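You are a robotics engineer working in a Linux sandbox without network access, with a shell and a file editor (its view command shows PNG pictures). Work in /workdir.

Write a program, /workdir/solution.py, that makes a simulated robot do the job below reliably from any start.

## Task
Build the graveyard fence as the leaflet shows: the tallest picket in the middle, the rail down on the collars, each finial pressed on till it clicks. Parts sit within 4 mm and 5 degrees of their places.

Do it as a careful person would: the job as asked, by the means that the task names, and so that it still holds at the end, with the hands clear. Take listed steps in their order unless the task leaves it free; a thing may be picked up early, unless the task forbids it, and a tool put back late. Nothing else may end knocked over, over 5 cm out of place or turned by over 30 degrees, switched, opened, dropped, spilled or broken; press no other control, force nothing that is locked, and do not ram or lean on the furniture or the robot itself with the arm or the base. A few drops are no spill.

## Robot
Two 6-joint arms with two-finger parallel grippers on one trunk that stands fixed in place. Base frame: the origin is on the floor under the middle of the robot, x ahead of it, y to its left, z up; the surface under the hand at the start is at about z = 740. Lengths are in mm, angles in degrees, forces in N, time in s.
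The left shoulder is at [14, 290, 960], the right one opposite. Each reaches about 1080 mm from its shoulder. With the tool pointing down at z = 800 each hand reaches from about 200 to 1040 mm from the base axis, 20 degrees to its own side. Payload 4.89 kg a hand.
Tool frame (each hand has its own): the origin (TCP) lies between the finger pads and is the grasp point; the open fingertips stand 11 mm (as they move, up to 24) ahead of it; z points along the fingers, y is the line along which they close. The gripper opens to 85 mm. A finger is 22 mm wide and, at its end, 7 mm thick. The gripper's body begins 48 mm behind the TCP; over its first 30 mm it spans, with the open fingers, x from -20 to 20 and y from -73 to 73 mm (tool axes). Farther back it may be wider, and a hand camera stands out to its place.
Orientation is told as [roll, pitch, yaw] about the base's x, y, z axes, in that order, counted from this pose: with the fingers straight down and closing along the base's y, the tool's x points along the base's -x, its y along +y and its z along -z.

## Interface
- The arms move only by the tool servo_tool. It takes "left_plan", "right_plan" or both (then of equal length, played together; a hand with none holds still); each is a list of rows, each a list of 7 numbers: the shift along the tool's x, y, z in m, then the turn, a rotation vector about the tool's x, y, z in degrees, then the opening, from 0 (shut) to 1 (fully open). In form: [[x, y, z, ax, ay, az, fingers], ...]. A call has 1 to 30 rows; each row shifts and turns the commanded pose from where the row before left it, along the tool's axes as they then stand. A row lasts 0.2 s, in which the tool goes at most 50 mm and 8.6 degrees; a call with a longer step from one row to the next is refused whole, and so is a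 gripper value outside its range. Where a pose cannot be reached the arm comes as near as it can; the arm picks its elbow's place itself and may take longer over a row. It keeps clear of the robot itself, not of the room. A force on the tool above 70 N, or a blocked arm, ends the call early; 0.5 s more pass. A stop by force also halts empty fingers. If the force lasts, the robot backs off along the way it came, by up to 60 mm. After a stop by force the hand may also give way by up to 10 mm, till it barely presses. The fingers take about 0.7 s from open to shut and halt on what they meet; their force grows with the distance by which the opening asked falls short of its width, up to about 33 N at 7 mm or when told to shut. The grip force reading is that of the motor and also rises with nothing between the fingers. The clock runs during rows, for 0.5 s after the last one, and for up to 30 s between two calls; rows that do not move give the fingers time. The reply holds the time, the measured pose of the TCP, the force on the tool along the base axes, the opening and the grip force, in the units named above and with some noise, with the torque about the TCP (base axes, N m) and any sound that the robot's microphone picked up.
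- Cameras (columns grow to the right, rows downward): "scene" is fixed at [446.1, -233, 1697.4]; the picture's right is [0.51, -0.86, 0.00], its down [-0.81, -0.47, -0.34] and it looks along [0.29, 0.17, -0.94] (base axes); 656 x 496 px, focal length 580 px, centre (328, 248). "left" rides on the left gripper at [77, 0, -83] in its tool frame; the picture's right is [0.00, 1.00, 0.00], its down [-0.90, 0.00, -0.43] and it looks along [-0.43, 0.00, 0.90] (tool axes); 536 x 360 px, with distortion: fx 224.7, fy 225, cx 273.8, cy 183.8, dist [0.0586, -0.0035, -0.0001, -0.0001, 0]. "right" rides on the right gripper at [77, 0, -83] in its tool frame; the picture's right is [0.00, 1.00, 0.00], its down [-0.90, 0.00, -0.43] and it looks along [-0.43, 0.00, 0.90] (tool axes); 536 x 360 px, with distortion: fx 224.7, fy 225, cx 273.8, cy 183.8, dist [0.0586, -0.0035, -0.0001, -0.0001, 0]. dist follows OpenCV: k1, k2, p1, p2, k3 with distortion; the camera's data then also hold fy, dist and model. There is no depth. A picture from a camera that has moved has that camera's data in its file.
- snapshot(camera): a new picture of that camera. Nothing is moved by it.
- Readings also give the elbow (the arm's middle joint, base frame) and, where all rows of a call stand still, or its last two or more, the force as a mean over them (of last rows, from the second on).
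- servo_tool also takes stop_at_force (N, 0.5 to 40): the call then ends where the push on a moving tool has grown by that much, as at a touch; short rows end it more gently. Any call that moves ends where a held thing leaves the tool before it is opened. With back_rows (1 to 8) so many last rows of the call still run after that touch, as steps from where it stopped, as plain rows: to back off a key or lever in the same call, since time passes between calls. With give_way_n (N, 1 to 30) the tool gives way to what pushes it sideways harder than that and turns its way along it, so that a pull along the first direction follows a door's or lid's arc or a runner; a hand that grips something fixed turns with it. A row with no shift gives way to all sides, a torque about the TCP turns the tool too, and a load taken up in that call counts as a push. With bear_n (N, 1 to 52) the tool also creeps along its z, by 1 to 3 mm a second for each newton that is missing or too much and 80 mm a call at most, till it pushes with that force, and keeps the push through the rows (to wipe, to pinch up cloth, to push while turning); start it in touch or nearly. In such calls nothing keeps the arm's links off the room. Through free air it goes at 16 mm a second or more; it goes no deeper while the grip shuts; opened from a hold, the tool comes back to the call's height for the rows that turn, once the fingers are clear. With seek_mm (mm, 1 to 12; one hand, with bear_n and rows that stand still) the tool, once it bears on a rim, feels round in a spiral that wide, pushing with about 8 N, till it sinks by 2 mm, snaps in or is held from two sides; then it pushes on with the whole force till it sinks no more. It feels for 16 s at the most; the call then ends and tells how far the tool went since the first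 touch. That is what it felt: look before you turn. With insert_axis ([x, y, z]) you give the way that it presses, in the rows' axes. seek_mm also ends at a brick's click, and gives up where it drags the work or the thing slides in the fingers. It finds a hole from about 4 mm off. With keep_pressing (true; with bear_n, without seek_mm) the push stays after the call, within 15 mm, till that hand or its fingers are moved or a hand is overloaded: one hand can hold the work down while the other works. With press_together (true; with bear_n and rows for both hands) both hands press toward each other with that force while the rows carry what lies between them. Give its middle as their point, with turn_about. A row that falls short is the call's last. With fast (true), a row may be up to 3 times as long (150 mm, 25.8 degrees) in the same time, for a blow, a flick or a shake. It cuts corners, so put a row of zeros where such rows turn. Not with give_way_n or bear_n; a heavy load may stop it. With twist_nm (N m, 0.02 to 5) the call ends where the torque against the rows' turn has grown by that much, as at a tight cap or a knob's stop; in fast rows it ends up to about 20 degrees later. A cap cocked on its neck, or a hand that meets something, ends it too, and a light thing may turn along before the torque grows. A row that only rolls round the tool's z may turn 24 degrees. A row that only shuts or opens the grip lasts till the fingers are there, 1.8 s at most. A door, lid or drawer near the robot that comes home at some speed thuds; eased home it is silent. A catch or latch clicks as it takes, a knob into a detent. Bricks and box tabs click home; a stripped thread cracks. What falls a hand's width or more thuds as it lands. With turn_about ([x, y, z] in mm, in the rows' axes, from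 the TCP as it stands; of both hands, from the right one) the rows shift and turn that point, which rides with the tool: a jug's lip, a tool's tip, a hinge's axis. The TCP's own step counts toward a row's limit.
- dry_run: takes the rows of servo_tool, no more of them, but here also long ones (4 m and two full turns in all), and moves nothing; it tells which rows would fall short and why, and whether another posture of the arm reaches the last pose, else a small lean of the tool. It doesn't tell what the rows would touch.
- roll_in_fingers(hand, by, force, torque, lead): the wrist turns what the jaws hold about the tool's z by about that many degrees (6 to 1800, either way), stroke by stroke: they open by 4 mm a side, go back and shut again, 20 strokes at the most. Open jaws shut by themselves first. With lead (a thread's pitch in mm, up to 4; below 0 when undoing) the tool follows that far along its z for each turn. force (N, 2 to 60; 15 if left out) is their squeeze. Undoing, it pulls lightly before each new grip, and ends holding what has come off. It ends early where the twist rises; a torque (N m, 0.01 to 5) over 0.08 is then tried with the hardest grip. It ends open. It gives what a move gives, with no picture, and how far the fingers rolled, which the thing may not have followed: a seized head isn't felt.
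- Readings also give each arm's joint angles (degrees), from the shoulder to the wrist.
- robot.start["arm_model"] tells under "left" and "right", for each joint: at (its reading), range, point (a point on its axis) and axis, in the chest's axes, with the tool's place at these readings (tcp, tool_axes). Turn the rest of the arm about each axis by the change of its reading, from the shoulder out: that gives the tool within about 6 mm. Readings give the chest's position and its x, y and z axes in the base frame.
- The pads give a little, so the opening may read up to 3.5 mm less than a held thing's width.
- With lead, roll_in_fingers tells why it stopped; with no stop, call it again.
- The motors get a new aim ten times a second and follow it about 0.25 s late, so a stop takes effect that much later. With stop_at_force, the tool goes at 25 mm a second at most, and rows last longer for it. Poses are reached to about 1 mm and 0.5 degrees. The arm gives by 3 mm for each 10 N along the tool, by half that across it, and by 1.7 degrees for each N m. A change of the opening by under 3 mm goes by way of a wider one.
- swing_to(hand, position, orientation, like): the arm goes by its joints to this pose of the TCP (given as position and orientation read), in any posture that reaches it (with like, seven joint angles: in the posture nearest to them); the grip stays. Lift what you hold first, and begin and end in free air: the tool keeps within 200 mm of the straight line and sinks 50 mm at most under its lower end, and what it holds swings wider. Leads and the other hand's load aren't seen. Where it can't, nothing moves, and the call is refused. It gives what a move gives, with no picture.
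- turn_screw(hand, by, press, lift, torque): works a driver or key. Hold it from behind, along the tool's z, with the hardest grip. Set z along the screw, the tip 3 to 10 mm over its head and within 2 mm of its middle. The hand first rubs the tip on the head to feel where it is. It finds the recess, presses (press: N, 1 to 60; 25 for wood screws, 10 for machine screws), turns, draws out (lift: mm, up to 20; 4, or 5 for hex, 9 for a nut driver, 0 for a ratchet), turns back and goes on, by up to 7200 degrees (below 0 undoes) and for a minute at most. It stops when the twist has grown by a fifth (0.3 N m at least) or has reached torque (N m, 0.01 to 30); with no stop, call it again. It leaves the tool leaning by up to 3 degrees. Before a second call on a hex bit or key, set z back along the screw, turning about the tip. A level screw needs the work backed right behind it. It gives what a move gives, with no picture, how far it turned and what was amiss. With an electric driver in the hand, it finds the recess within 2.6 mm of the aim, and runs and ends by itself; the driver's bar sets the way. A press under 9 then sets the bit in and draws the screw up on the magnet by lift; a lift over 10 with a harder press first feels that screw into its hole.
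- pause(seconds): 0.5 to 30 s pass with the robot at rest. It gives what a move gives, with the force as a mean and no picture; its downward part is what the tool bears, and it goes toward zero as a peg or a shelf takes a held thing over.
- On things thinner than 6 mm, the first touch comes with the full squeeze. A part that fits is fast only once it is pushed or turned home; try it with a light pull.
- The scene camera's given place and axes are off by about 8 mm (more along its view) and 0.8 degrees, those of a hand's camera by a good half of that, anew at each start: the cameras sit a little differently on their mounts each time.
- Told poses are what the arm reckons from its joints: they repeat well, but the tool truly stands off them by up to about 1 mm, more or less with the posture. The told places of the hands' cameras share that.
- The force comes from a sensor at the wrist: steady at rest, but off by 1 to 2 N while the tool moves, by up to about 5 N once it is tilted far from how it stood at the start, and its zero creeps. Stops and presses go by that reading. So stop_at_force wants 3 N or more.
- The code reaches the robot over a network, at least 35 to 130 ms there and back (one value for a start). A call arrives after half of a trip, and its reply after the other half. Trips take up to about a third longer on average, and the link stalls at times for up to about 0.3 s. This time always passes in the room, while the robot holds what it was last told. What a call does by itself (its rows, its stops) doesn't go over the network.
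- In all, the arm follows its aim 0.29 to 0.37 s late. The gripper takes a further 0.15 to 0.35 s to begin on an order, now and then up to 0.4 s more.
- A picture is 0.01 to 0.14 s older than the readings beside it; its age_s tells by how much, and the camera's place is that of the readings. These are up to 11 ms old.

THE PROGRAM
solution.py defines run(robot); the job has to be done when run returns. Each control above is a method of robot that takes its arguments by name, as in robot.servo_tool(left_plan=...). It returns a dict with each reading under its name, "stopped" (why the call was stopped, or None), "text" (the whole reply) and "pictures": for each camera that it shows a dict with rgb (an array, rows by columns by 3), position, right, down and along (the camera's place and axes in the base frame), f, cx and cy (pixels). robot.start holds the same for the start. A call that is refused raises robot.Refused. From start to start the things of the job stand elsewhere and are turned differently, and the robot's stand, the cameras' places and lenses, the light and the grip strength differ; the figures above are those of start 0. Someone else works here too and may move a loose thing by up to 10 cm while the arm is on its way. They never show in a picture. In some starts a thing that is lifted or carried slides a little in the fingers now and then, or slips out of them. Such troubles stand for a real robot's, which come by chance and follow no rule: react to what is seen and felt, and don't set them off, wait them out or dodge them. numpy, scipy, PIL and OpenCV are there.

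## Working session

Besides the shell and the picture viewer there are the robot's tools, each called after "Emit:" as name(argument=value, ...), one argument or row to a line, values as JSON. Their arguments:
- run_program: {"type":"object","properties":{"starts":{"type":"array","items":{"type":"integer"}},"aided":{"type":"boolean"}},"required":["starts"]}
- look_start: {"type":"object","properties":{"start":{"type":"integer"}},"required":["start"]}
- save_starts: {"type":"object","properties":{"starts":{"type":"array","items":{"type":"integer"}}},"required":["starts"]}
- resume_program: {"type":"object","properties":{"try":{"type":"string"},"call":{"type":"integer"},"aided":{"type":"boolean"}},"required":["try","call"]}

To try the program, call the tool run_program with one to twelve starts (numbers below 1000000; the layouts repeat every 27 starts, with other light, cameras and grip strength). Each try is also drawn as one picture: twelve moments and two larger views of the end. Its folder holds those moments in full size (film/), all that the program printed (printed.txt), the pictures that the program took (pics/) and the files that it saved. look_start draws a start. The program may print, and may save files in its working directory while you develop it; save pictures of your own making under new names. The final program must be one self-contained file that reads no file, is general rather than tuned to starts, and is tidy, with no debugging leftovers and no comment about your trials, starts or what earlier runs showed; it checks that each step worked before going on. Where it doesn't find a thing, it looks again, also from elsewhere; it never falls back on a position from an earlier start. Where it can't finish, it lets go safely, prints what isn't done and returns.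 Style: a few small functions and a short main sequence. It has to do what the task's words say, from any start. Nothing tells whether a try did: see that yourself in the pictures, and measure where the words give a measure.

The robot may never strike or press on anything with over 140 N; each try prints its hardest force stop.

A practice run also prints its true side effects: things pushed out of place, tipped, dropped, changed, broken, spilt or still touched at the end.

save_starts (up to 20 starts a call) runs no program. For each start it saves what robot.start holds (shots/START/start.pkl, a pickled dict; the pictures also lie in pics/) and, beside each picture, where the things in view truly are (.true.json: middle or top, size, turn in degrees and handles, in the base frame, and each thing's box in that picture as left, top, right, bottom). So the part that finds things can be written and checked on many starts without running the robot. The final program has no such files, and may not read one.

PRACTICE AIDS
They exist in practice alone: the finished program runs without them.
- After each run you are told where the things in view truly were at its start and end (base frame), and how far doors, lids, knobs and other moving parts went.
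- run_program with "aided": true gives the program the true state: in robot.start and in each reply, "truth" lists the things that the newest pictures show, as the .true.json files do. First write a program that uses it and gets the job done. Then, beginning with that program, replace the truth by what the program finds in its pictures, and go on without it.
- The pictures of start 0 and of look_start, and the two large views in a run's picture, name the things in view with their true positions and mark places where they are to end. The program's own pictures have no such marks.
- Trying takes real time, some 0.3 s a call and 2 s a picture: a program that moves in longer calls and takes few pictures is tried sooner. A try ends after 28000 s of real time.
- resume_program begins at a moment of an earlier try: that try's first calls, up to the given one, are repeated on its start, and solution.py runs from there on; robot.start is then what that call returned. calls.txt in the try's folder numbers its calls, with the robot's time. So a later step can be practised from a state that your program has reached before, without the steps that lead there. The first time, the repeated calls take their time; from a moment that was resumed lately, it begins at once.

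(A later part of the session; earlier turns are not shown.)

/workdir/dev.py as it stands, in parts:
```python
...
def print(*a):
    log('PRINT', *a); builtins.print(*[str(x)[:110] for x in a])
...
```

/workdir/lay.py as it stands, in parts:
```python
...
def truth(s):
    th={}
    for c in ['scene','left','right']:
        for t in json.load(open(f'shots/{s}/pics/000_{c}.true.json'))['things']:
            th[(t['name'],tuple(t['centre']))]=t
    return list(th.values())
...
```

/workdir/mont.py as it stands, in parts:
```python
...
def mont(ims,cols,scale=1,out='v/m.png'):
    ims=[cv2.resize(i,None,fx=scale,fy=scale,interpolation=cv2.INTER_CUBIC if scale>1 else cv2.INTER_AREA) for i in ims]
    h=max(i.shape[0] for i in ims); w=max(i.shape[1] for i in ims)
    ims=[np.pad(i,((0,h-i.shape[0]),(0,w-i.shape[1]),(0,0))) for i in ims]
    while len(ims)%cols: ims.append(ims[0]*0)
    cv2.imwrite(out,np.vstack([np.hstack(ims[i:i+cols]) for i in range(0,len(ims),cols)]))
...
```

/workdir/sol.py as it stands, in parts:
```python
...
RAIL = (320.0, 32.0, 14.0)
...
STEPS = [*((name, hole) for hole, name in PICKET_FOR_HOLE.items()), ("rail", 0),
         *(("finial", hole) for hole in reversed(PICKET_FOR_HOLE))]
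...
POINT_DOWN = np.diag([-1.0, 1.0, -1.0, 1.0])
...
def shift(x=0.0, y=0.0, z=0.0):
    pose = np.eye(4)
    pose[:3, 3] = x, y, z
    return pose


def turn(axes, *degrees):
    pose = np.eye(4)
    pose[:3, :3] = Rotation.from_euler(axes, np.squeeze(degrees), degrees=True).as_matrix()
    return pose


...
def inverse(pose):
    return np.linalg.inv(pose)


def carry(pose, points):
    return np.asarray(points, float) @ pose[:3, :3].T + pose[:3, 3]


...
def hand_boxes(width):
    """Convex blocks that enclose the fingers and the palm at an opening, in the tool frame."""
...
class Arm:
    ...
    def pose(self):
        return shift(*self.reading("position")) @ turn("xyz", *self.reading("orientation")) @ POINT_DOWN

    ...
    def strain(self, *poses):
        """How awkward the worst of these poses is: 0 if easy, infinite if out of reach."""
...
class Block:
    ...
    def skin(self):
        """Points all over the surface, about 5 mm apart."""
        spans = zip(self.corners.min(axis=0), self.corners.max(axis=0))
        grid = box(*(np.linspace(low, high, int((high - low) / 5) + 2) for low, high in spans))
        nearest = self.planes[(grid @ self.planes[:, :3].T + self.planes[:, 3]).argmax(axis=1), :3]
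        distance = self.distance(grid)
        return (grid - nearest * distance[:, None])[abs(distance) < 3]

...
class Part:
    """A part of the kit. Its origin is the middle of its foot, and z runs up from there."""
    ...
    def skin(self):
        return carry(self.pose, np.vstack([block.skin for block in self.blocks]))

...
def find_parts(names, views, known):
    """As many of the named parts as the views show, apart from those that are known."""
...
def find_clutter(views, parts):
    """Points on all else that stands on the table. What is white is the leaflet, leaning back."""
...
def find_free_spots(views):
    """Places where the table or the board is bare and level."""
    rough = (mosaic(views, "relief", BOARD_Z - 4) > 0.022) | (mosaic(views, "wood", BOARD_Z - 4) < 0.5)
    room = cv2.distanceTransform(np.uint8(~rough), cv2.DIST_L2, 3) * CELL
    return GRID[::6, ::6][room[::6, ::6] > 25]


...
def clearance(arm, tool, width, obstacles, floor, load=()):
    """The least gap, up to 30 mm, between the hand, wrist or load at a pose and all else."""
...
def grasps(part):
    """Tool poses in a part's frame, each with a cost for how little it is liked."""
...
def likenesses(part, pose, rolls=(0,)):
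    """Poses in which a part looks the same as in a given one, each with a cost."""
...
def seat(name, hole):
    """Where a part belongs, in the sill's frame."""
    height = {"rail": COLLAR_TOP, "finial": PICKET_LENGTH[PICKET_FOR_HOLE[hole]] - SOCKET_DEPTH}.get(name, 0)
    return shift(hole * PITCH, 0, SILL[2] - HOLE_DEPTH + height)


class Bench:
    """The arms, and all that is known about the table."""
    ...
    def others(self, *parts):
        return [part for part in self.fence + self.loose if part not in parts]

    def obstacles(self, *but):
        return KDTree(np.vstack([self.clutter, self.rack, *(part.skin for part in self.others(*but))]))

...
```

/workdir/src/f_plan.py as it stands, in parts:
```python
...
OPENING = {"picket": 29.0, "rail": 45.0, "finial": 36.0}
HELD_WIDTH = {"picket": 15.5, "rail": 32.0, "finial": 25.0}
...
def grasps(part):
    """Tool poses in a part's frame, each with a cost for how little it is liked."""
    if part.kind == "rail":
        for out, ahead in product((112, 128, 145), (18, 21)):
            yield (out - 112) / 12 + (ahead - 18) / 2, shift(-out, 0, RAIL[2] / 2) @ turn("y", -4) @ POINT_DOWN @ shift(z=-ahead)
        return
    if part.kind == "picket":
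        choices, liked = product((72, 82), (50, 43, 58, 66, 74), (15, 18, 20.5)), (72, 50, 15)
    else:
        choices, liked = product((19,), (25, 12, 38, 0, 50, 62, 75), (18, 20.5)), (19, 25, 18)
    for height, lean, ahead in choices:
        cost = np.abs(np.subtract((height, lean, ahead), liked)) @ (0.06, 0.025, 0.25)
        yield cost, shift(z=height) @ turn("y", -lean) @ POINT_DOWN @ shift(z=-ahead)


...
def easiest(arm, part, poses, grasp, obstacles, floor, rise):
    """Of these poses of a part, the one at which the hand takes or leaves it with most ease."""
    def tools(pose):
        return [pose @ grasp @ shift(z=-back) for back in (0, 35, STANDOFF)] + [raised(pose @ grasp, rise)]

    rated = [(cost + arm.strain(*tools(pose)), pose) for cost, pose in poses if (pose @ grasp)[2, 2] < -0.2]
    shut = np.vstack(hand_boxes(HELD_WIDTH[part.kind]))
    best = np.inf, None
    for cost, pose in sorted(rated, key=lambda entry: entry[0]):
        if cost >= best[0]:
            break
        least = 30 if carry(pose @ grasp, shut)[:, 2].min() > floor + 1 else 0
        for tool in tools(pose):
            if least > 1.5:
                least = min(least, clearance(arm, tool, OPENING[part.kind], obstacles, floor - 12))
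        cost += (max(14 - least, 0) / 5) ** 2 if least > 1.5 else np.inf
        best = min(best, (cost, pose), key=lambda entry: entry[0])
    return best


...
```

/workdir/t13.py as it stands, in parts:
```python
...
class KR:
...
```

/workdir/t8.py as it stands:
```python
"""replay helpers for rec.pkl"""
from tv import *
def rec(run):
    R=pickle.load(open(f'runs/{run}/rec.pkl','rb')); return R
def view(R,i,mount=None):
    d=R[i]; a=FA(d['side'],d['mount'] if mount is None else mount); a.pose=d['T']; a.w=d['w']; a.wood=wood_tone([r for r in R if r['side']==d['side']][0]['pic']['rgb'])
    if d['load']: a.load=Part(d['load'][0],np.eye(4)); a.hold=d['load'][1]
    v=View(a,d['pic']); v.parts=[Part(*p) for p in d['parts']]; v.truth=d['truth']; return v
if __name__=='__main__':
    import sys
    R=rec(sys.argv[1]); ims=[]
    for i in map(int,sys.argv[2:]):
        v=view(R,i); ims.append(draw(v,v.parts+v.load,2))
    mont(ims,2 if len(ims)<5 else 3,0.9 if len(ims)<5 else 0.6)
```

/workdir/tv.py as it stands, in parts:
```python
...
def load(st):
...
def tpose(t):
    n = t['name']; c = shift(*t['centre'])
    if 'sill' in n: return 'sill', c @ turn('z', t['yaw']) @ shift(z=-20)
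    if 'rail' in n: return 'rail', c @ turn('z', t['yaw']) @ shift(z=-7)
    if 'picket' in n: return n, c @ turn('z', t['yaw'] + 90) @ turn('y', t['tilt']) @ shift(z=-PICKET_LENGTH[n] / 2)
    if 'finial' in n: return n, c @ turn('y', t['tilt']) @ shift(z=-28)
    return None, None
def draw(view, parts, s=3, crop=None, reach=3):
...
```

View /workdir/v/m.png

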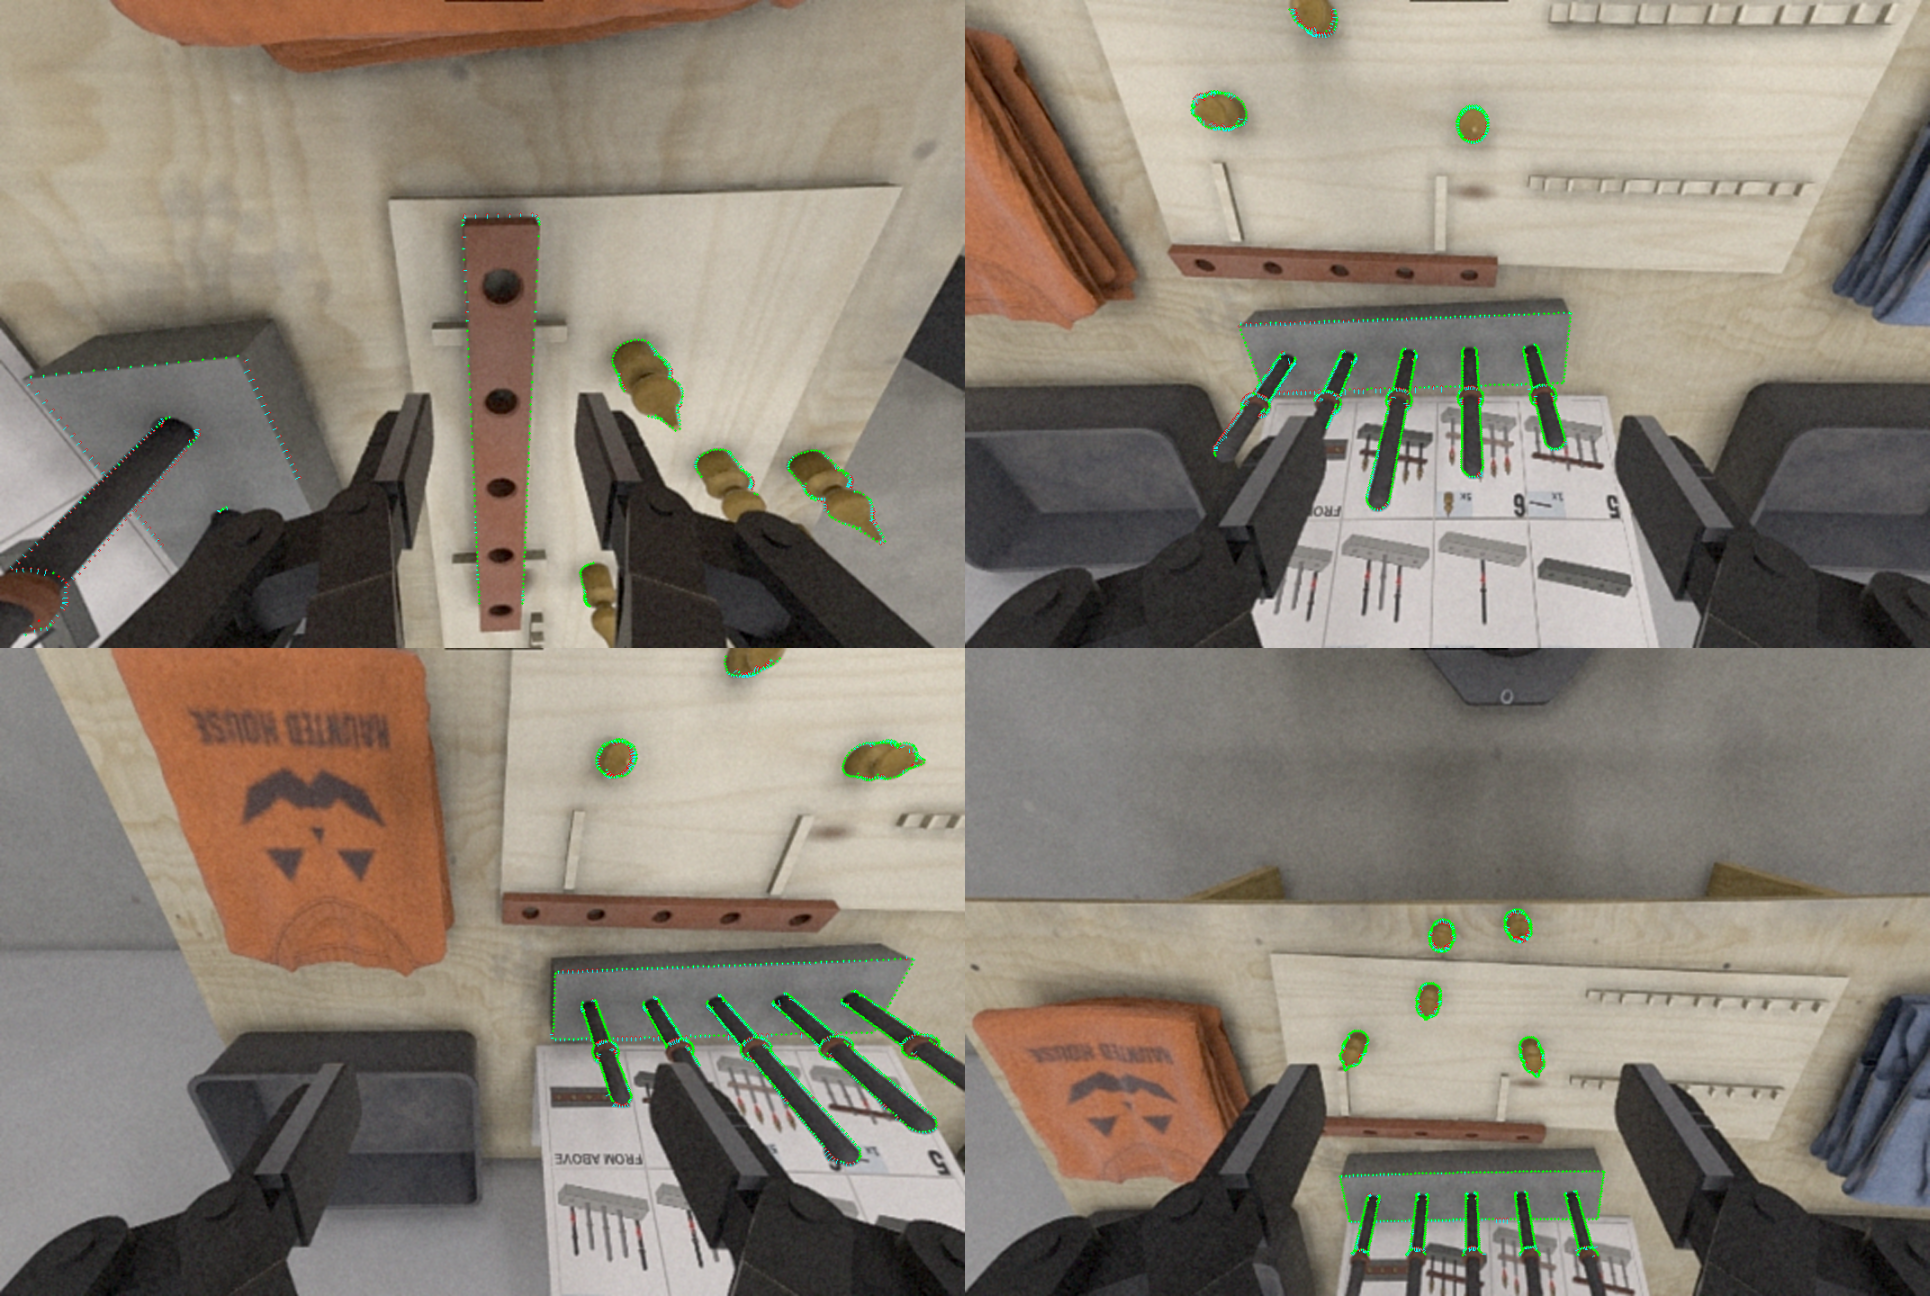

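```bash
cd /workdir && cat > t17.py <<'E'
import pickle,glob,numpy as np,lay
np.set_printoptions(precision=0,suppress=True)
for f in sorted(glob.glob('runs/01*/rec.pkl')):
    R=pickle.load(open(f,'rb')); st=int(f.split('start')[1].split('/')[0])
    base=lay.truth(st%27)
    seen={}
    for r in R[:15]:
        for t in r['truth']: seen[(t['name'],tuple(np.round(t['centre'])))]=t
    out=[]
    for (n,c),t in seen.items():
        d=min([np.linalg.norm(np.subtract(c,b['centre'])) for b in base if b['name']==n] or [-1])
        if d>4: out.append((n,np.array(c),round(d)))
    print(st,len(seen),len(base),out[:6])
E
python3 t17.py; for r in 56 61 64 66; do echo == $r; awk '/INSTALL \(.finial., 0\)/,0' runs/011_start$r/log.txt | grep -v miss | head -24 | cut -c1-170; done
```

```text
27 20 16 []
32 20 16 []
42 20 16 []
45 20 16 []
56 20 16 []
57 20 16 []
58 20 16 []
60 20 16 []
61 20 16 []
62 20 16 []
64 20 16 []
65 20 16 [('folded blue jeans', array([717., 439., 753.]), 28)]
66 20 16 []
68 20 16 []
70 20 16 []
71 20 16 []
== 56
INSTALL ('finial', 0) real 644 cpu 41
   send 230 r 18  t462 [ 757.7  121.9 1015.1] F [-0.8 -0.6 -0.1] w 25.2  
  look 68 call 231
  fit finial [68] 58 5 moved [ 0.7  0.2 -0.7 -0.1 -0.6  0. ] err [1.  0.3 0.1] tilt 1.1/1
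  fit sill [68] 150 10 moved [-0.4  0.1 -0.4 -0.  -0.   0. ] err [ 0.2 -0.5 -0.8] tilt 0.2/0
  fit tall picket [68] 134 12 moved [-0.1  0.1 -0.1 -0.5 -0.2 -0. ] err [-1.2 -0.9 -1.9] tilt 0.7/0
   send 232 r 5  t464 [ 807.4  120.5 1008.4] F [-0.8 -0.6  0.2] w 25.2  
  look 69 call 233
  fit finial [69] 60 3 moved [-0.4  0.1  0.1  0.1 -0.8  0. ] err [-0.1  0.6 -0.6] tilt 1.1/0
  fit sill [68, 69] 271 16 moved [ 0.1 -0.4 -0.4  0.   0.  -0. ] err [ 0.6 -0.4 -1.1] tilt 0.2/0
  fit tall picket [68, 69] 264 38 moved [ 0.   0.4 -0.  -0.4 -0.2  0. ] err [-0.9 -0.6 -2.2] tilt 0.6/0
   send 234 r 2  t465 [ 808.7  121.1 1001.5] F [-0.9 -0.7  0.5] w 25.2  
   send 235 r 6 {'stop_at_force': 12} t467 [809.5 121.7 984.1] F [-1.2 -0.5  7.2] w 25.2 snap 
   send 237 r 6  t471 [ 779.7  108.5 1052.8] F [-0.6 -0.1 -0.2] w 35.5  
  look 70 call 238
  fit finial [70] 104 9 moved [-0.1 -0.  -0.1 -0.   0.   0. ] err [ 1.9 -0.1 -1.3] tilt 0.3/0
   send 239 r 26  t477 [ 421.2 -540.3 1098.6] F [-0.3  0.2  0.1] w 35.5  
PRINT The fence is built.
mount [ 3.4 -4.5  1.5 -0.   0.2 -0.4]
mount [-4.1  0.2 -5.1  0.4 -0.3 -0.1]
real 671.7613129615784 cpu 41.649033066
== 61
INSTALL ('finial', 0) real 630 cpu 40
   send 222 r 17  t449 [ 760.3 -183.4 1015. ] F [ 0.   0.8 -0.2] w 25.6  
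  look 67 call 223
  fit finial [67] 48 2 moved [ 0.6  0.1 -0.  -0.3 -0.2  0. ] err [ 0.3  0.9 -0.6] tilt 0.6/0
  fit sill [67] 149 9 moved [-1.  -0.1 -0.3 -0.   0.  -0.1] err [ 0.1  0.1 -1.7] tilt 0.1/0
  fit tall picket [67] 109 12 moved [-0.1  0.3 -0.1 -1.2 -0.1 -0. ] err [-1.2 -0.1 -1.7] tilt 1.1/0
   send 224 r 5  t451 [ 805.5 -184.6 1009.2] F [ 0.   0.6 -0.3] w 25.6  
  look 68 call 225
  fit finial [68] 47 4 moved [-0.1  0.2  0.2  0.2 -0.3  0. ] err [ 0.2  0.7 -1.2] tilt 0.5/0
  fit sill [67, 68] 291 21 moved [ 0.1  0.1 -0.   0.   0.  -0. ] err [-0.   0.2 -1.7] tilt 0.1/0
  fit tall picket [67, 68] 233 28 moved [-0.   0.5 -0.1 -0.6 -0.2 -0. ] err [-0.4  0.1 -1.8] tilt 0.5/0
   send 226 r 2  t453 [ 807.7 -184.4 1002.1] F [ 0.2  0.4 -0.1] w 25.6  
   send 227 r 2  t454 [ 807.8 -184.4 1002. ] F [0.3 0.5 0. ] w 25.6  
   send 228 r 6 {'stop_at_force': 12} t456 [ 808.2 -184.4  983.9] F [0.9 0.4 8.9] w 25.6 snap 
   send 230 r 6  t460 [ 792.4 -188.5 1057.3] F [ 0.6  0.9 -0.4] w 36.0  
  look 69 call 231
  fit finial [69] 94 14 moved [ 0.2  0.5 -1.  -0.1  0.  -0. ] err [ 1.9  1.6 -2.7] tilt 0.1/0
   send 232 r 20  t465 [ 419.5 -538.9 1099.6] F [ 0.1 -0.5 -0.4] w 36.0  
PRINT The fence is built.
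mount [ 3.4 -2.9 -0.1 -0.4 -0.2  0.6]
mount [0.2 0.6 9.8 0.  0.3 0. ]
real 658.6947717666626 cpu 41.131863633
== 64
INSTALL ('finial', 0) real 619 cpu 40
   send 223 r 13  t455 [ 810.  -289.  1012.7] F [1.6 1.4 0.7] w 25.9  
  look 67 call 224
  fit finial [67] 54 6 moved [ 1.3  0.1 -0.1 -0.2 -1.4  0. ] err [ 0.1 -0.3 -0.8] tilt 1.1/1
  fit sill [67] 154 9 moved [-0.2 -0.8 -0.1  0.  -0.  -0. ] err [ 1.   0.6 -1.3] tilt 0.3/0
  fit tall picket [67] 125 13 moved [ 0.   0.2 -0.  -1.   0.2  0. ] err [-0.5 -0.2 -1.4] tilt 0.7/0
   send 225 r 5  t457 [ 856.3 -288.2 1007.6] F [1.1 1.2 0.9] w 25.9  
  look 68 call 226
  fit finial [68] 56 5 moved [-0.  -0.   0.  -0.1 -0.3 -0. ] err [ 0.1  0.5 -1.1] tilt 0.2/1
  fit sill [67, 68] 295 25 moved [ 0.1  0.4  0.   0.  -0.   0. ] err [ 0.6  0.7 -1.3] tilt 0.3/0
  fit tall picket [67, 68] 260 39 moved [ 0.1  0.2 -0.  -0.9  0.3  0. ] err [-1.   0.  -1.4] tilt 0.7/0
   send 227 r 2  t459 [ 856.3 -288.3 1001.2] F [1.6 1.2 1.6] w 25.9  
   send 228 r 6 {'stop_at_force': 12} t461 [ 856.8 -288.3  983.3] F [1.7 1.5 7.8] w 25.9 snap 
   send 230 r 6  t465 [ 824.9 -287.3 1051.7] F [1.7 1.2 0.6] w 36.5  
  look 69 call 231
  fit finial [69] 104 8 moved [ 0.2  0.2 -2.2 -0.3  0.2 -0. ] err [ 3.3 -0.4 -3.5] tilt 0.1/1
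   send 232 r 19  t470 [ 420.6 -539.7 1101.8] F [0.4 0.5 0.1] w 36.5  
PRINT The fence is built.
mount [ 0.8 -2.8 -6.6 -0.5  0.2  0.1]
mount [ 1.8  2.3 -7.7  0.2 -0.1 -0.4]
real 640.6767039299011 cpu 40.70852661
== 66
INSTALL ('finial', 0) real 634 cpu 42
   send 223 r 14  t448 [ 732.1 -236.8 1012.4] F [-0.7 -3.   1.7] w 25.5  
  look 67 call 224
  fit finial [67] 50 13 moved [ 0.1 -0.2 -0.1  0.1 -1.6 -0. ] err [-0.  -1.1 -1. ] tilt 1.5/0
  fit sill [67] 150 12 moved [-0.1 -0.8 -0.4 -0.  -0.  -0. ] err [ 1.6  0.4 -0.9] tilt 0.0/0
  fit tall picket [67] 129 6 moved [ 0.1  0.2 -0.1 -0.9 -0.1 -0. ] err [-0.2 -0.9 -1. ] tilt 0.9/0
   send 225 r 5  t450 [ 779.6 -236.5 1007.6] F [-0.2 -2.6  1.2] w 25.5  
  look 68 call 226
  fit finial [68] 54 7 moved [-0.1  0.   0.2  0.  -0.8  0. ] err [-0.2 -0.8 -0.8] tilt 0.7/2
  fit sill [67, 68] 291 23 moved [ 0.1  0.4 -0.1  0.  -0.   0.1] err [ 1.2  0.4 -1. ] tilt 0.0/0
  fit tall picket [67, 68] 266 31 moved [-0.1  0.2 -0.1 -1.  -0.1  0. ] err [-0.9 -0.9 -1.1] tilt 1.0/0
   send 227 r 2  t451 [ 779.6 -236.5 1001.1] F [-0.5 -2.4  2.3] w 25.5  
   send 228 r 6 {'stop_at_force': 12} t453 [ 780.4 -237.3  998.1] F [ 0.5 -2.9  1.6] w 25.5  TOUCH
   send 229 r 3  t454 [ 778.4 -236.6 1008.5] F [-0.7 -3.   1.4] w 25.5  
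  look 69 call 230
  fit finial [69] 54 8 moved [ 0.7 -0.  -0.  -0.2 -1.4 -0. ] err [ 0.4  0.1 -0.2] tilt 0.7/1
  fit sill [67, 68, 69] 437 37 moved [-0.  -0.1 -0.2  0.   0.  -0. ] err [ 1.2  0.4 -1.2] tilt 0.0/0
  fit tall picket [68, 69] 270 52 moved [-0.   0.4 -0.1 -1.1 -0.1  0. ] err [-1.1  0.1 -2.3] tilt 1.1/1
   send 231 r 2  t456 [ 778.6 -236.9 1001.6] F [ 0.  -2.2  1.7] w 25.5  
   send 232 r 6 {'stop_at_force': 12} t458 [ 779.1 -236.6  983.6] F [ 0.  -2.  10.5] w 25.5 snap 
   send 234 r 6  t462 [ 749.9 -241.2 1053. ] F [ 0.5 -2.3  0.7] w 36.0  
  look 70 call 235
  fit finial [70] 104 10 moved [-0.1  0.4 -2.4 -0.2 -0.  -0. ] err [ 3.9  0.3 -3.7] tilt 0.1/1
   send 236 r 18  t466 [ 420.8 -539.6 1101.3] F [-0.3 -0.3  0.1] w 36.0  
```

```bash
cd /workdir && cat > t18.py <<'E'
"""lean statistics: per finial install, true picket-centre offset vs estimate"""
from t8 import *
import glob
rows=[]
for f in sorted(glob.glob('runs/01[01]*/rec.pkl')):
    run=f.split('/')[1]; R=rec(run); line=[]
    for i,r in enumerate(R):
        if r['load'] and r['load'][0]=='finial' and i+1<len(R) and R[i-1]['load'] and not R[i-2]['load']:
            T={t['name']+str(t['centre']):t for t in r['truth']}.values()
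            S=[t for t in T if 'sill' in t['name']]
            if not S: continue
            sill=tpose(S[0])[1]; held=(r['T']@r['load'][1])[:3,3]
            P=min([t for t in T if 'picket' in t['name']],key=lambda t:np.hypot(*(np.array(t['centre'])-held)[:2]))
            loc=carry(inverse(sill),P['centre']); hole=round(loc[0]/66); loc[0]-=66*hole
            d=sill[:2,:2]@loc[:2]
            line.append('%s(%.1f %.1f)'%(P['name'][0],*d))
    last=R[-1]['truth']; S=[t for t in last if 'sill' in t['name']]; end=[]
    if S:
        sill=tpose(S[0])[1]
        for t in last:
            if 'finial' in t['name']:
                loc=carry(inverse(sill),t['centre']); hole=round(loc[0]/66); loc[0]-=66*hole; end.append('%d:(%.1f %.1f)'%(hole,*(sill[:2,:2]@loc[:2])))
    print(run,*line,'|',*sorted(end))
print(R[-1]['truth'][:3])
E
python3 t18.py; python3 - <<'E'
import sys; sys.path.insert(0,'/workdir')
import os; os.chdir('/workdir')
from t8 import *
R=rec('011_start66'); ims=[]
for i in (67,68):
    v=view(R,i); P=v.parts+v.load
    ims.append(draw(v,P,5,crop=(190,90,360,300)))
mont(ims,2,1.0)
E
```

```text
010_start27 s(-0.4 0.1) s(0.4 -0.1) m(0.3 0.0) m(0.7 -0.0) t(-0.0 -1.0) | -1:(-0.7 0.0) -2:(-0.4 -0.9) 0:(0.0 0.0) 1:(0.7 -0.0) 2:(0.4 -0.1)
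010_start32 s(-0.9 0.2) s(0.9 -0.2) m(-0.5 0.1) m(0.5 -0.1) t(0.0 0.0) | -1:(0.5 -0.1) -2:(0.9 -0.2) 0:(0.0 0.0) 1:(-0.5 0.1) 2:(-0.9 0.2)
010_start42 s(-0.4 0.1) s(0.4 0.9) m(0.3 0.0) m(0.7 1.0) t(0.0 0.0) | -1:(-0.7 1.0) -2:(-0.4 0.1) 0:(0.0 0.0) 1:(-0.3 -0.0) 2:(0.4 0.9)
010_start45 s(0.4 -0.4) s(-0.4 -0.6) m(0.7 -0.2) m(0.3 0.2) t(-0.0 -0.0) | -1:(0.7 -0.2) -2:(0.4 -0.4) 0:(-1.0 -0.0) 1:(0.3 0.2) 2:(-0.4 -0.6)
011_start56 s(0.8 -0.3) s(-0.8 0.3) m(-0.1 0.4) m(0.1 -0.4) t(-0.0 0.0) | -1:(-0.1 0.4) -2:(-0.2 -0.3) 0:(-2.0 0.0) 1:(0.1 -0.4) 2:(-0.8 0.3)
011_start57 s(-0.4 -0.4) s(0.4 -0.6) m(-0.7 -0.2) m(-0.3 -0.8) t(0.0 0.0) | -1:(-0.7 -0.2) -2:(-0.4 -0.4) 0:(0.0 0.0) 1:(-0.3 0.2) 2:(0.4 -0.6)
011_start58 s(-0.7 0.0) s(-0.3 -1.0) m(0.2 0.0) m(-0.2 -0.0) t(-0.0 -1.0) | -1:(-0.8 0.0) -2:(-0.7 0.0) 0:(-0.0 -1.0) 1:(-1.2 -0.0) 2:(-0.3 -0.0)
011_start60 s(0.2 0.3) s(-0.2 0.7) m(0.6 0.2) m(0.4 -0.2) t(1.0 -0.0) | -1:(0.6 0.2) -2:(1.2 0.3) 0:(0.0 -0.0) 1:(0.4 -0.2) 2:(-0.2 0.7)
011_start61 s(0.1 0.2) s(-1.1 -0.2) m(-0.5 -0.9) m(-0.5 -0.1) t(-1.0 -0.0) | -1:(-0.5 -0.1) -2:(-1.1 -0.2) 0:(-2.0 -1.0) 1:(-0.5 0.1) 2:(0.1 -0.8)
011_start62 s(0.3 0.0) s(-0.3 -0.0) m(0.2 0.0) m(-0.2 -0.0) t(0.0 0.0) | -1:(-0.8 0.0) -2:(-0.7 0.0) 0:(0.0 0.0) 1:(-0.2 -0.0) 2:(-0.3 -0.0)
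011_start64 s(0.9 0.2) s(-0.9 -0.2) m(1.5 0.1) m(-0.5 -0.1) t(-0.0 1.0) | -1:(0.5 1.1) -2:(0.9 0.2) 0:(-2.0 1.0) 1:(0.5 -0.1) 2:(-0.9 -0.2)
011_start65 | -1:(-293.3 19.0) -2:(-233.6 -2.1) 0:(-361.0 -32.0) 1:(-217.7 2.0) 1:(-369.7 -21.0)
011_start66 s(1.9 0.2) s(-0.9 0.8) m(0.5 0.1) m(-0.5 -0.1) t(-0.0 1.0) | -1:(0.5 0.1) -2:(0.9 0.2) 0:(-3.0 0.0) 1:(-0.5 -0.1) 2:(-0.9 0.8)
011_start68 s(0.7 0.0) s(0.3 -0.0) m(-0.2 0.0) m(0.2 -0.0) t(0.0 0.0) | -1:(0.8 0.0) -2:(-0.3 0.0) 0:(-1.0 0.0) 1:(0.2 -0.0) 2:(0.3 -0.0)
011_start70 s(-0.9 -0.8) s(0.9 -0.2) m(-0.5 0.1) m(0.5 -0.1) t(0.0 0.0) | -1:(0.5 -1.1) -2:(0.9 -0.2) 0:(1.0 0.0) 1:(-0.5 -0.9) 2:(-0.9 -0.8)
011_start71 s(-0.3 0.0) s(0.3 -0.0) m(-0.2 0.0) m(-0.8 -0.0) t(0.0 0.0) | -1:(-0.2 0.0) -2:(-0.3 0.0) 0:(2.0 0.0) 1:(-0.8 -0.0) 2:(-0.7 -0.0)
[{'name': 'fence sill', 'centre': [785.0, -39.0, 760.0], 'size': [340.0, 89.0, 40.0], 'yaw': -91.0, 'tilt': 0, 'foot_top_z': [740.0, 780.0]}, {'name': 'short picket', 'centre': [782.0, -171.0, 831.0], 'size': [23.0, 23.0, 165.0], 'yaw': -97.0, 'tilt': 0, 'foot_top_z': [749.0, 914.0]}, {'name': 'medium picket', 'centre': [783.0, -105.0, 844.0], 'size': [23.0, 23.0, 190.0], 'yaw': -74.0, 'tilt': 0, 'foot_top_z': [749.0, 939.0]}]
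```

View /workdir/v/m.png

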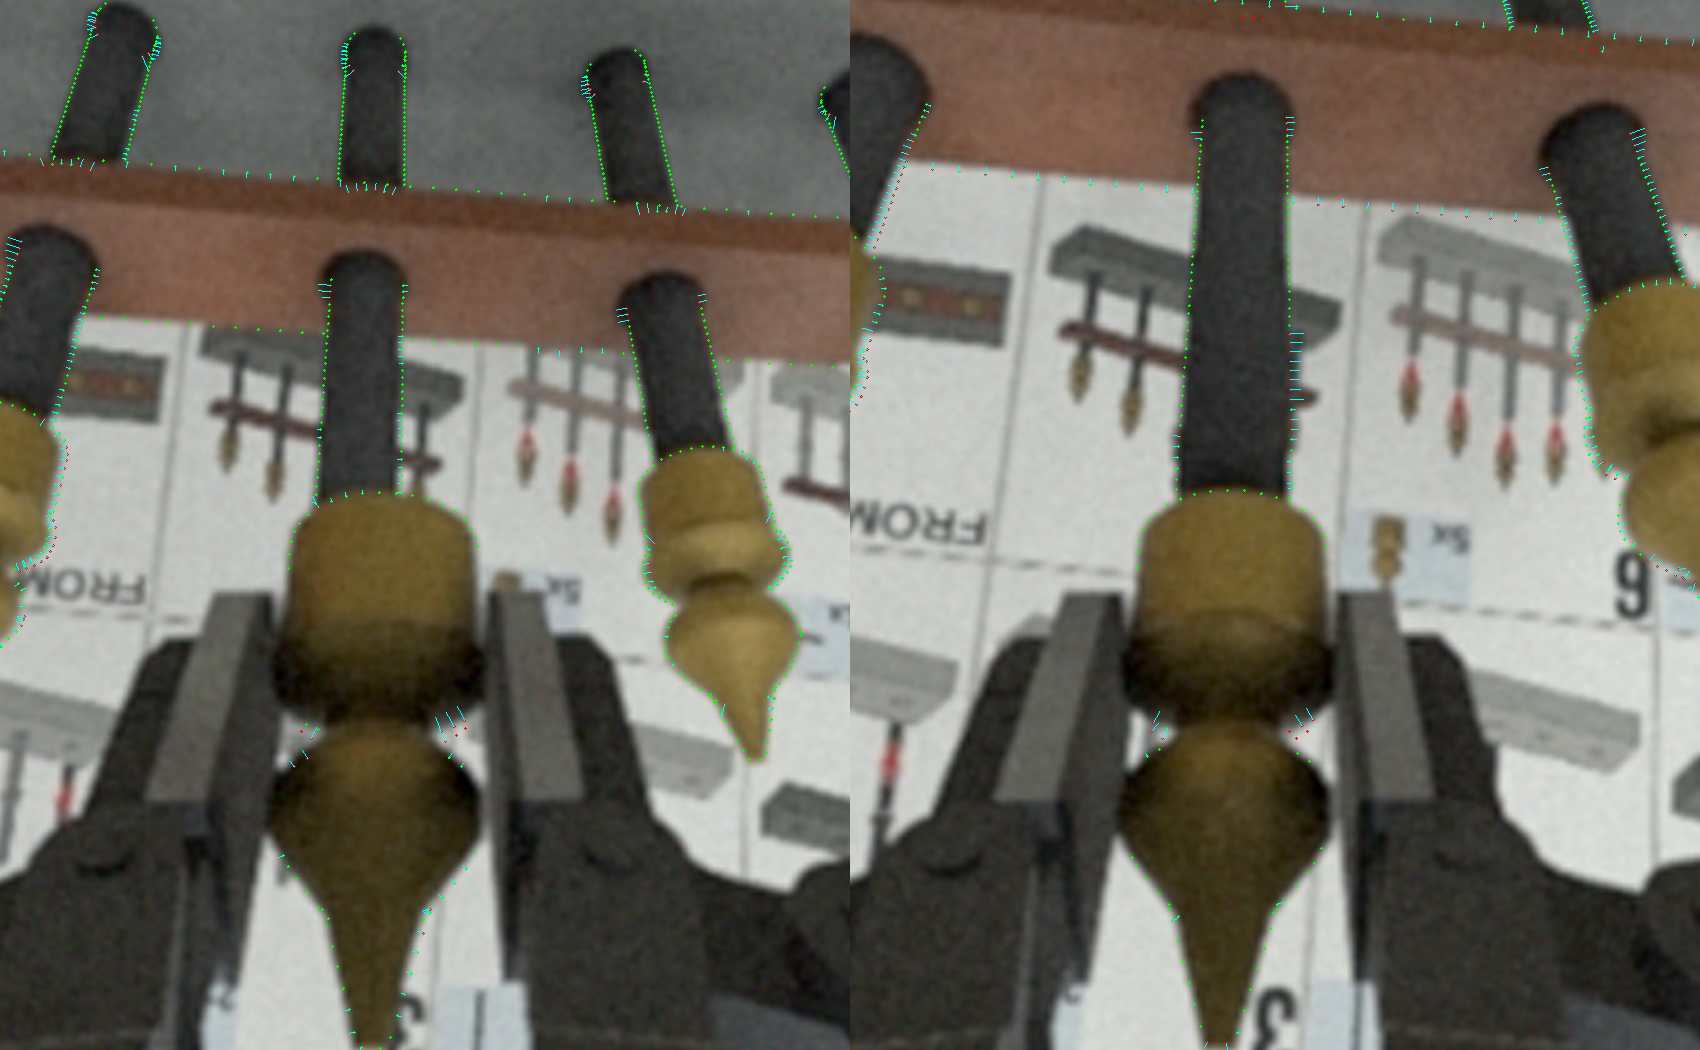

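```bash
cd /workdir && python3 - <<'E'
from t8 import *
for st in (56,61,64,66,71):
    R=rec(f'011_start{st}')
    for i in (-3,-2,-1):
        print(st,i,[(t['name'][:4],t['centre'],t['tilt']) for t in R[i]['truth'] if 'tall' in t['name'] or 'sill' in t['name'] or 'rail' in t['name'] or ('finial' in t['name'] and t['centre'][2]>965)])
E
grep -h "fit .* picket \[[0-9]*, [0-9]*\]" runs/011_start*/log.txt | awk '{print}' | sed -E 's/ +/ /g' | grep -E "tilt [0-2]\.[0-9]/[01]$" | awk '{k=$2; split($(NF),a,"/"); s[k]+=a[1]; n[k]++} END{for(k in s) print k, n[k], s[k]/n[k]}'; for r in 56 57 58 60 61 62 64 66 68 70 71; do echo $r $(grep -E "^INSTALL|force': 12" runs/011_start$r/log.txt | sed -E "s/^INSTALL \('(.).*, (-?[0-9])\).*/ \1\2:/; s/.*force': 12.*/x/" | tr -d '\n'); done
```

```text
56 -3 [('fenc', [817.0, 125.0, 760.0], 0), ('tall', [817.0, 125.0, 857.0], 0), ('fenc', [817.0, 125.0, 864.0], 0), ('fini', [764.0, 125.0, 1007.0], 1)]
56 -2 [('fenc', [817.0, 125.0, 760.0], 0), ('tall', [817.0, 125.0, 857.0], 0), ('fenc', [817.0, 125.0, 864.0], 0), ('fini', [814.0, 123.0, 1001.0], 0)]
56 -1 [('fenc', [817.0, 125.0, 760.0], 0), ('tall', [816.0, 125.0, 857.0], 0), ('fenc', [816.0, 125.0, 864.0], 0), ('fini', [815.0, 125.0, 976.0], 0)]
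61 -3 [('fenc', [814.0, -183.0, 760.0], 0), ('tall', [813.0, -183.0, 856.0], 0), ('fenc', [813.0, -184.0, 864.0], 0), ('fini', [764.0, -183.0, 1007.0], 0)]
61 -2 [('fenc', [814.0, -183.0, 760.0], 0), ('tall', [813.0, -183.0, 856.0], 0), ('fenc', [813.0, -184.0, 864.0], 0), ('fini', [809.0, -184.0, 1002.0], 0)]
61 -1 [('fenc', [814.0, -183.0, 760.0], 0), ('tall', [813.0, -184.0, 857.0], 0), ('fenc', [813.0, -184.0, 864.0], 0), ('fini', [812.0, -184.0, 976.0], 0)]
64 -3 [('fenc', [866.0, -290.0, 760.0], 0), ('tall', [866.0, -289.0, 856.0], 0), ('fenc', [866.0, -290.0, 864.0], 0), ('fini', [818.0, -289.0, 1006.0], 1)]
64 -2 [('fenc', [866.0, -290.0, 760.0], 0), ('tall', [866.0, -289.0, 856.0], 0), ('fenc', [866.0, -290.0, 864.0], 0), ('fini', [864.0, -289.0, 1001.0], 1)]
64 -1 [('fenc', [866.0, -290.0, 760.0], 0), ('tall', [865.0, -289.0, 857.0], 1), ('fenc', [866.0, -290.0, 864.0], 0), ('fini', [864.0, -289.0, 976.0], 1)]
66 -3 [('fenc', [788.0, -236.0, 760.0], 0), ('tall', [788.0, -235.0, 856.0], 0), ('fenc', [788.0, -236.0, 864.0], 0), ('fini', [786.0, -235.0, 1001.0], 2)]
66 -2 [('fenc', [788.0, -236.0, 760.0], 0), ('tall', [788.0, -236.0, 857.0], 1), ('fenc', [788.0, -236.0, 864.0], 0), ('fini', [784.0, -236.0, 1001.0], 1)]
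66 -1 [('fenc', [788.0, -236.0, 760.0], 0), ('tall', [787.0, -236.0, 857.0], 1), ('fenc', [788.0, -236.0, 864.0], 1), ('fini', [785.0, -236.0, 976.0], 1)]
71 -3 [('fenc', [785.0, -39.0, 760.0], 0), ('tall', [785.0, -39.0, 856.0], 0), ('fenc', [785.0, -39.0, 864.0], 0), ('fini', [736.0, -40.0, 1005.0], 0)]
71 -2 [('fenc', [785.0, -39.0, 760.0], 0), ('tall', [785.0, -39.0, 856.0], 0), ('fenc', [785.0, -39.0, 864.0], 0), ('fini', [784.0, -40.0, 1000.0], 1)]
71 -1 [('fenc', [785.0, -39.0, 760.0], 0), ('tall', [786.0, -39.0, 857.0], 1), ('fenc', [785.0, -39.0, 864.0], 0), ('fini', [787.0, -39.0, 976.0], 1)]
tall 12 0.558333
short 22 0.227273
medium 24 0.370833
56 t0:x m-1:x m1:x s-2:x s2:x r0:x f2:x f-2:x f1:x f-1:xx f0:x
57 t0:x m-1:x m1:x s-2:x s2:x r0:x f2:x f-2:x f1:x f-1:x f0:x
58 t0:x m-1:x m1:x s-2:x s2:x r0:x f2:x f-2:x f1:x f-1:x f0: f0:x
60 t0:x m-1:x m1:x s-2:x s2:x r0:x f2:x f-2:x f1:x f-1:x f0:x
61 t0:x m-1:x m1:x s-2:x s2:x r0:x f2:x f-2:x f1:x f-1:x f0:x
62 t0:x m-1:x m1:x s-2:x s2:x r0:x f2:x f-2:x f1:xx f-1:x f0:x
64 t0:x m-1:x m1:x s-2:x s2:x r0:x f2:x f-2:x f1:x f-1:x f0:x
66 t0:x m-1:x m1:x s-2:x s2:x r0:x f2:x f-2:x f1:x f-1:x f0:xx
68 t0:x m-1:x m1:x s-2:x s2:x r0:x f2:x f-2:x f1:x f-1:x f0:x
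70 t0:x m-1:x m1:x s-2:x s2:x r0:x f2:x f-2:x f1:x f-1:x f0:x
71 t0:x m-1:x m1:x s-2:x s2:x r0:x f2:x f-2:x f1:x f-1:x f0:x
```

```bash
cd /workdir && cat > t19.py <<'E'
"""state after the rail's slip in start 65"""
from t13 import *
R=rec('011_start65'); S=[view(R,i) for i in range(42,49)]
K=KR(0); b=Bench(K); b.sill=S[0].parts[0]
b.built={s:Part(s[0],b.sill.pose@seat(*s)) for s in STEPS[:5]}
b.loose=find_parts([s[0] for s in STEPS[5:]],S,b.others()); b.clutter=find_clutter(S,b.others()); b.free_spots=find_free_spots(S)
rail=b.loose[0]; print(rail.name,rail.pose,rail.skin[:,2].min(),[t for t in S[4].truth if 'rail' in t['name']])
ob=b.obstacles(rail)
for (c,g),arm in product(grasps(rail),b.arms):
    for _,p in likenesses(rail,rail.pose):
        T=p@g
        if arm.strain(T)<np.inf: print(arm.side,g[:3,3],T[:3,3],'strain %.1f'%arm.strain(T),'tip %.1f'%carry(T,np.vstack(hand_boxes(32)))[:,2].min(),[round(clearance(arm,T@shift(z=-k),45,ob,728),1) for k in(0,35,80)],round(clearance(arm,T,45,KDTree(b.clutter),728),1))
E
python3 t19.py
```

```text
rail [[   0.04   -0.93    0.38  790.  ]
 [   1.      0.03   -0.02 -159.12]
 [   0.01    0.38    0.93  745.2 ]
 [   0.      0.      0.      1.  ]] 737.6252848855393 [{'name': 'fence rail', 'centre': [792.0, -159.0, 753.0], 'size': [320.0, 32.0, 14.0], 'yaw': -92.0, 'tilt': 23, 'foot_top_z': [740.0, 767.0]}]
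right [-113.26    0.     24.96] [ 795.3  -272.86  767.22] strain 0.4 tip 736.1 [np.float64(-2.9), np.float64(4.0), np.float64(7.5)] 5.1
right [-113.46    0.     27.95] [ 796.42 -273.14  769.99] strain 0.4 tip 738.9 [np.float64(-2.5), np.float64(4.0), np.float64(7.5)] 5.1
right [-129.26    0.     24.96] [ 794.72 -288.85  767.07] strain 0.4 tip 735.9 [np.float64(-4.7), np.float64(15.8), np.float64(15.8)] -4.7
right [-129.46    0.     27.95] [ 795.84 -289.12  769.84] strain 0.4 tip 738.7 [np.float64(-3.0), np.float64(15.8), np.float64(15.8)] -3.0
right [-146.26    0.     24.96] [ 794.1  -305.84  766.9 ] strain 0.4 tip 735.8 [np.float64(-8.5), np.float64(17.3), 30] -8.5
right [-146.46    0.     27.95] [ 795.22 -306.11  769.67] strain 0.4 tip 738.6 [np.float64(-5.5), np.float64(20.3), 30] -5.5
```

```bash
cd /workdir && cat > t17.py <<'E'
"""things that changed place without being held"""
import pickle,glob,sys,numpy as np
np.set_printoptions(precision=0,suppress=True)
for f in sorted(glob.glob(f'runs/{sys.argv[1]}*/rec.pkl')):
    R=pickle.load(open(f,'rb')); seen={}; out=[]; first=R[:7]
    for i,r in enumerate(R):
        for t in r['truth']:
            c=np.array(t['centre']); L=seen.setdefault(t['name'],[])
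            if c[2]<800 and all(np.linalg.norm(c-d)>6 for d in L):
                L.append(c)
                if i>=7 or (len(L)>{'finial':5,'medium picket':2,'short picket':2}.get(t['name'],1)): out.append((i,t['name'],c))
    print(f.split('/')[1],out[:6])
E
python3 t17.py 01; grep -h -A4 "^INSTALL ('rail" runs/01*/log.txt | grep "fit rail" | cut -c1-120
```

```text
010_start27 [(0, 'folded blue jeans', array([767., 339., 753.])), (4, 'folded orange t-shirt', array([ 769., -573.,  750.])), (33, 'finial', array([ 660., -246.,  777.])), (52, 'finial', array([ 659., -318.,  777.])), (71, 'finial', array([ 659., -228.,  777.]))]
010_start32 [(0, 'folded blue jeans', array([667., 439., 753.])), (2, 'folded orange t-shirt', array([ 669., -473.,  750.])), (18, 'finial', array([ 557., -115.,  761.]))]
010_start42 [(0, 'folded blue jeans', array([767., 339., 753.])), (4, 'folded orange t-shirt', array([ 770., -573.,  750.])), (23, 'finial', array([ 695., -102.,  777.])), (41, 'costume tub', array([1111.,  360.,  782.]))]
010_start45 [(0, 'folded blue jeans', array([717., 389., 753.])), (4, 'folded orange t-shirt', array([ 720., -523.,  750.]))]
011_start56 [(2, 'folded orange t-shirt', array([ 669., -423.,  750.])), (6, 'folded blue jeans', array([667., 489., 753.]))]
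011_start57 [(0, 'folded blue jeans', array([717., 389., 753.])), (4, 'folded orange t-shirt', array([ 720., -523.,  750.]))]
011_start58 [(0, 'folded blue jeans', array([617., 339., 753.])), (2, 'folded orange t-shirt', array([ 620., -573.,  750.]))]
011_start60 [(5, 'folded orange t-shirt', array([ 620., -623.,  750.])), (15, 'folded blue jeans', array([617., 289., 753.]))]
011_start61 [(0, 'folded blue jeans', array([667., 289., 753.])), (5, 'folded orange t-shirt', array([ 669., -623.,  750.])), (44, 'costume tub', array([1011., -650.,  782.]))]
011_start62 [(0, 'folded blue jeans', array([617., 389., 753.])), (2, 'folded orange t-shirt', array([ 620., -523.,  750.]))]
011_start64 [(0, 'folded blue jeans', array([717., 289., 753.])), (5, 'folded orange t-shirt', array([ 720., -623.,  750.]))]
011_start65 [(0, 'folded blue jeans', array([717., 439., 753.])), (4, 'folded orange t-shirt', array([ 719., -473.,  750.])), (42, 'fence rail', array([ 792., -159.,  753.]))]
011_start66 [(0, 'folded blue jeans', array([667., 339., 753.])), (2, 'folded orange t-shirt', array([ 670., -573.,  750.]))]
011_start68 [(0, 'folded blue jeans', array([767., 339., 753.])), (4, 'folded orange t-shirt', array([ 770., -573.,  750.]))]
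011_start70 [(0, 'folded blue jeans', array([617., 289., 753.])), (5, 'folded orange t-shirt', array([ 620., -623.,  750.]))]
011_start71 [(0, 'folded blue jeans', array([667., 439., 753.])), (2, 'folded orange t-shirt', array([ 669., -473.,  750.])), (18, 'finial', array([570., -85., 777.]))]
  fit rail [84] 31 2 moved [ 0.4  0.3 -0.2  0.   0.   0.2] err [ 0.6  0.7 -1.6] tilt 2.9/2
  fit rail [46] 42 1 moved [ 0.5  0.1  0.4 -0.1 -0.2  0. ] err [ 0.4 -0.6 -0.5] tilt 0.4/1
  fit rail [45] 42 3 moved [ 0.1  0.4  0.9  0.  -0.3  0.3] err [-0.1  1.2  0.3] tilt 5.9/4
  fit rail [42] 47 3 moved [-0.1  0.1 -0.6  0.1 -0.   0.1] err [ 0.4 -0.9  0.7] tilt 0.2/2
  fit rail [42] 37 2 moved [-0.2 -0.1 -0.9 -0.   0.3  0. ] err [ 0.4  1.2 -1.4] tilt 0.3/0
  fit rail [42] 49 1 moved [ 0.4 -0.  -5.8  0.   2.8  0.1] err [-0.  -1.5 -0.6] tilt 2.9/3
  fit rail [42] 36 0 moved [ 0.  -0.4 -0.7  0.  -0.  -0.3] err [-0.2  1.8 -1.8] tilt 0.2/1
  fit rail [42] 30 1 moved [ 0.4 -0.2 -0.8  0.1  0.2  0.1] err [ 0.2  0.4 -0.4] tilt 0.2/3
  fit rail [42] 34 1 moved [ 0.3  0.2 -0.5  0.   0.1  0.3] err [ 0.8 -0.3 -1. ] tilt 0.2/1
  fit rail [42] 46 0 moved [-0.1  0.4 -0.   0.  -0.3  0.4] err [ 0.3  1.1 -0.6] tilt 0.2/1
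  fit rail [45] 34 0 moved [ 0.7  0.2 -0.5 -0.  -0.   0. ] err [ 0.1  1.5 -0.7] tilt 0.3/1
```

```bash
cd /workdir && cp -r src src_011 && python3 - <<'E'
import re
def sub(f,a,b):
    s=open(f).read(); assert s.count(a)==1,(f,a,s.count(a)); open(f,'w').write(s.replace(a,b))
# planner: more grasps
sub('src/f_plan.py','''        for out, ahead in product((112, 128, 145), (18, 21)):
            yield (out - 112) / 12 + (ahead - 18) / 2, shift(-out, 0, RAIL[2] / 2) @ turn("y", -4) @ POINT_DOWN @ shift(z=-ahead)
        return
    if part.kind == "picket":
        choices, liked = product((72, 82), (50, 43, 58, 66, 74), (15, 18, 20.5)), (72, 50, 15)
''','''        for out, ahead in product((112, 128, 145, 75, 30), (18, 21)):
            place = shift(-out, 0, RAIL[2] / 2) @ turn("y", -4)
            yield abs(out - 112) / 12 + (ahead - 18) / 2, place @ POINT_DOWN @ shift(z=-ahead)
        return
    if part.kind == "picket":
        choices, liked = product((72, 82, 58, 132), (50, 43, 58, 66, 74, 90, 115), (15, 18, 20.5)), (72, 50, 15)
''')
sub('src/f_plan.py','''    rated = [(cost + arm.strain(*tools(pose)), pose) for cost, pose in poses if (pose @ grasp)[2, 2] < -0.2]
    shut = np.vstack(hand_boxes(HELD_WIDTH[part.kind]))
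''','''    rated = [(cost + arm.strain(*tools(pose)), pose) for cost, pose in poses if (pose @ grasp)[2, 2] < -0.2]
    fingers = np.vstack(hand_boxes(HELD_WIDTH[part.kind]) + hand_boxes(OPENING[part.kind]))
''')
sub('src/f_plan.py','carry(pose @ grasp, shut)[:, 2].min() > floor + 1','carry(pose @ grasp, fingers)[:, 2].min() > floor + 0.5')
E
python3 - <<'E'
import os; os.chdir('/workdir')
E
grep -n "likenesses" src/*.py
```

```text
src/f_plan.py:65:def likenesses(part, pose, rolls=(0,)):
src/f_plan.py:119:                taking, start = easiest(arm, part, likenesses(part, part.pose), grasp, obstacles, floor, 50)
src/f_plan.py:121:                leaving, end = easiest(arm, part, likenesses(part, goal, (0, -3, 3, -6, 6)), grasp, obstacles, TABLE_Z, entry + 10)
src/g_bench.py:137:                self.rack = np.vstack([self.rack, carry(likenesses(part, part.pose)[0][1], RACK_BARS)])
```

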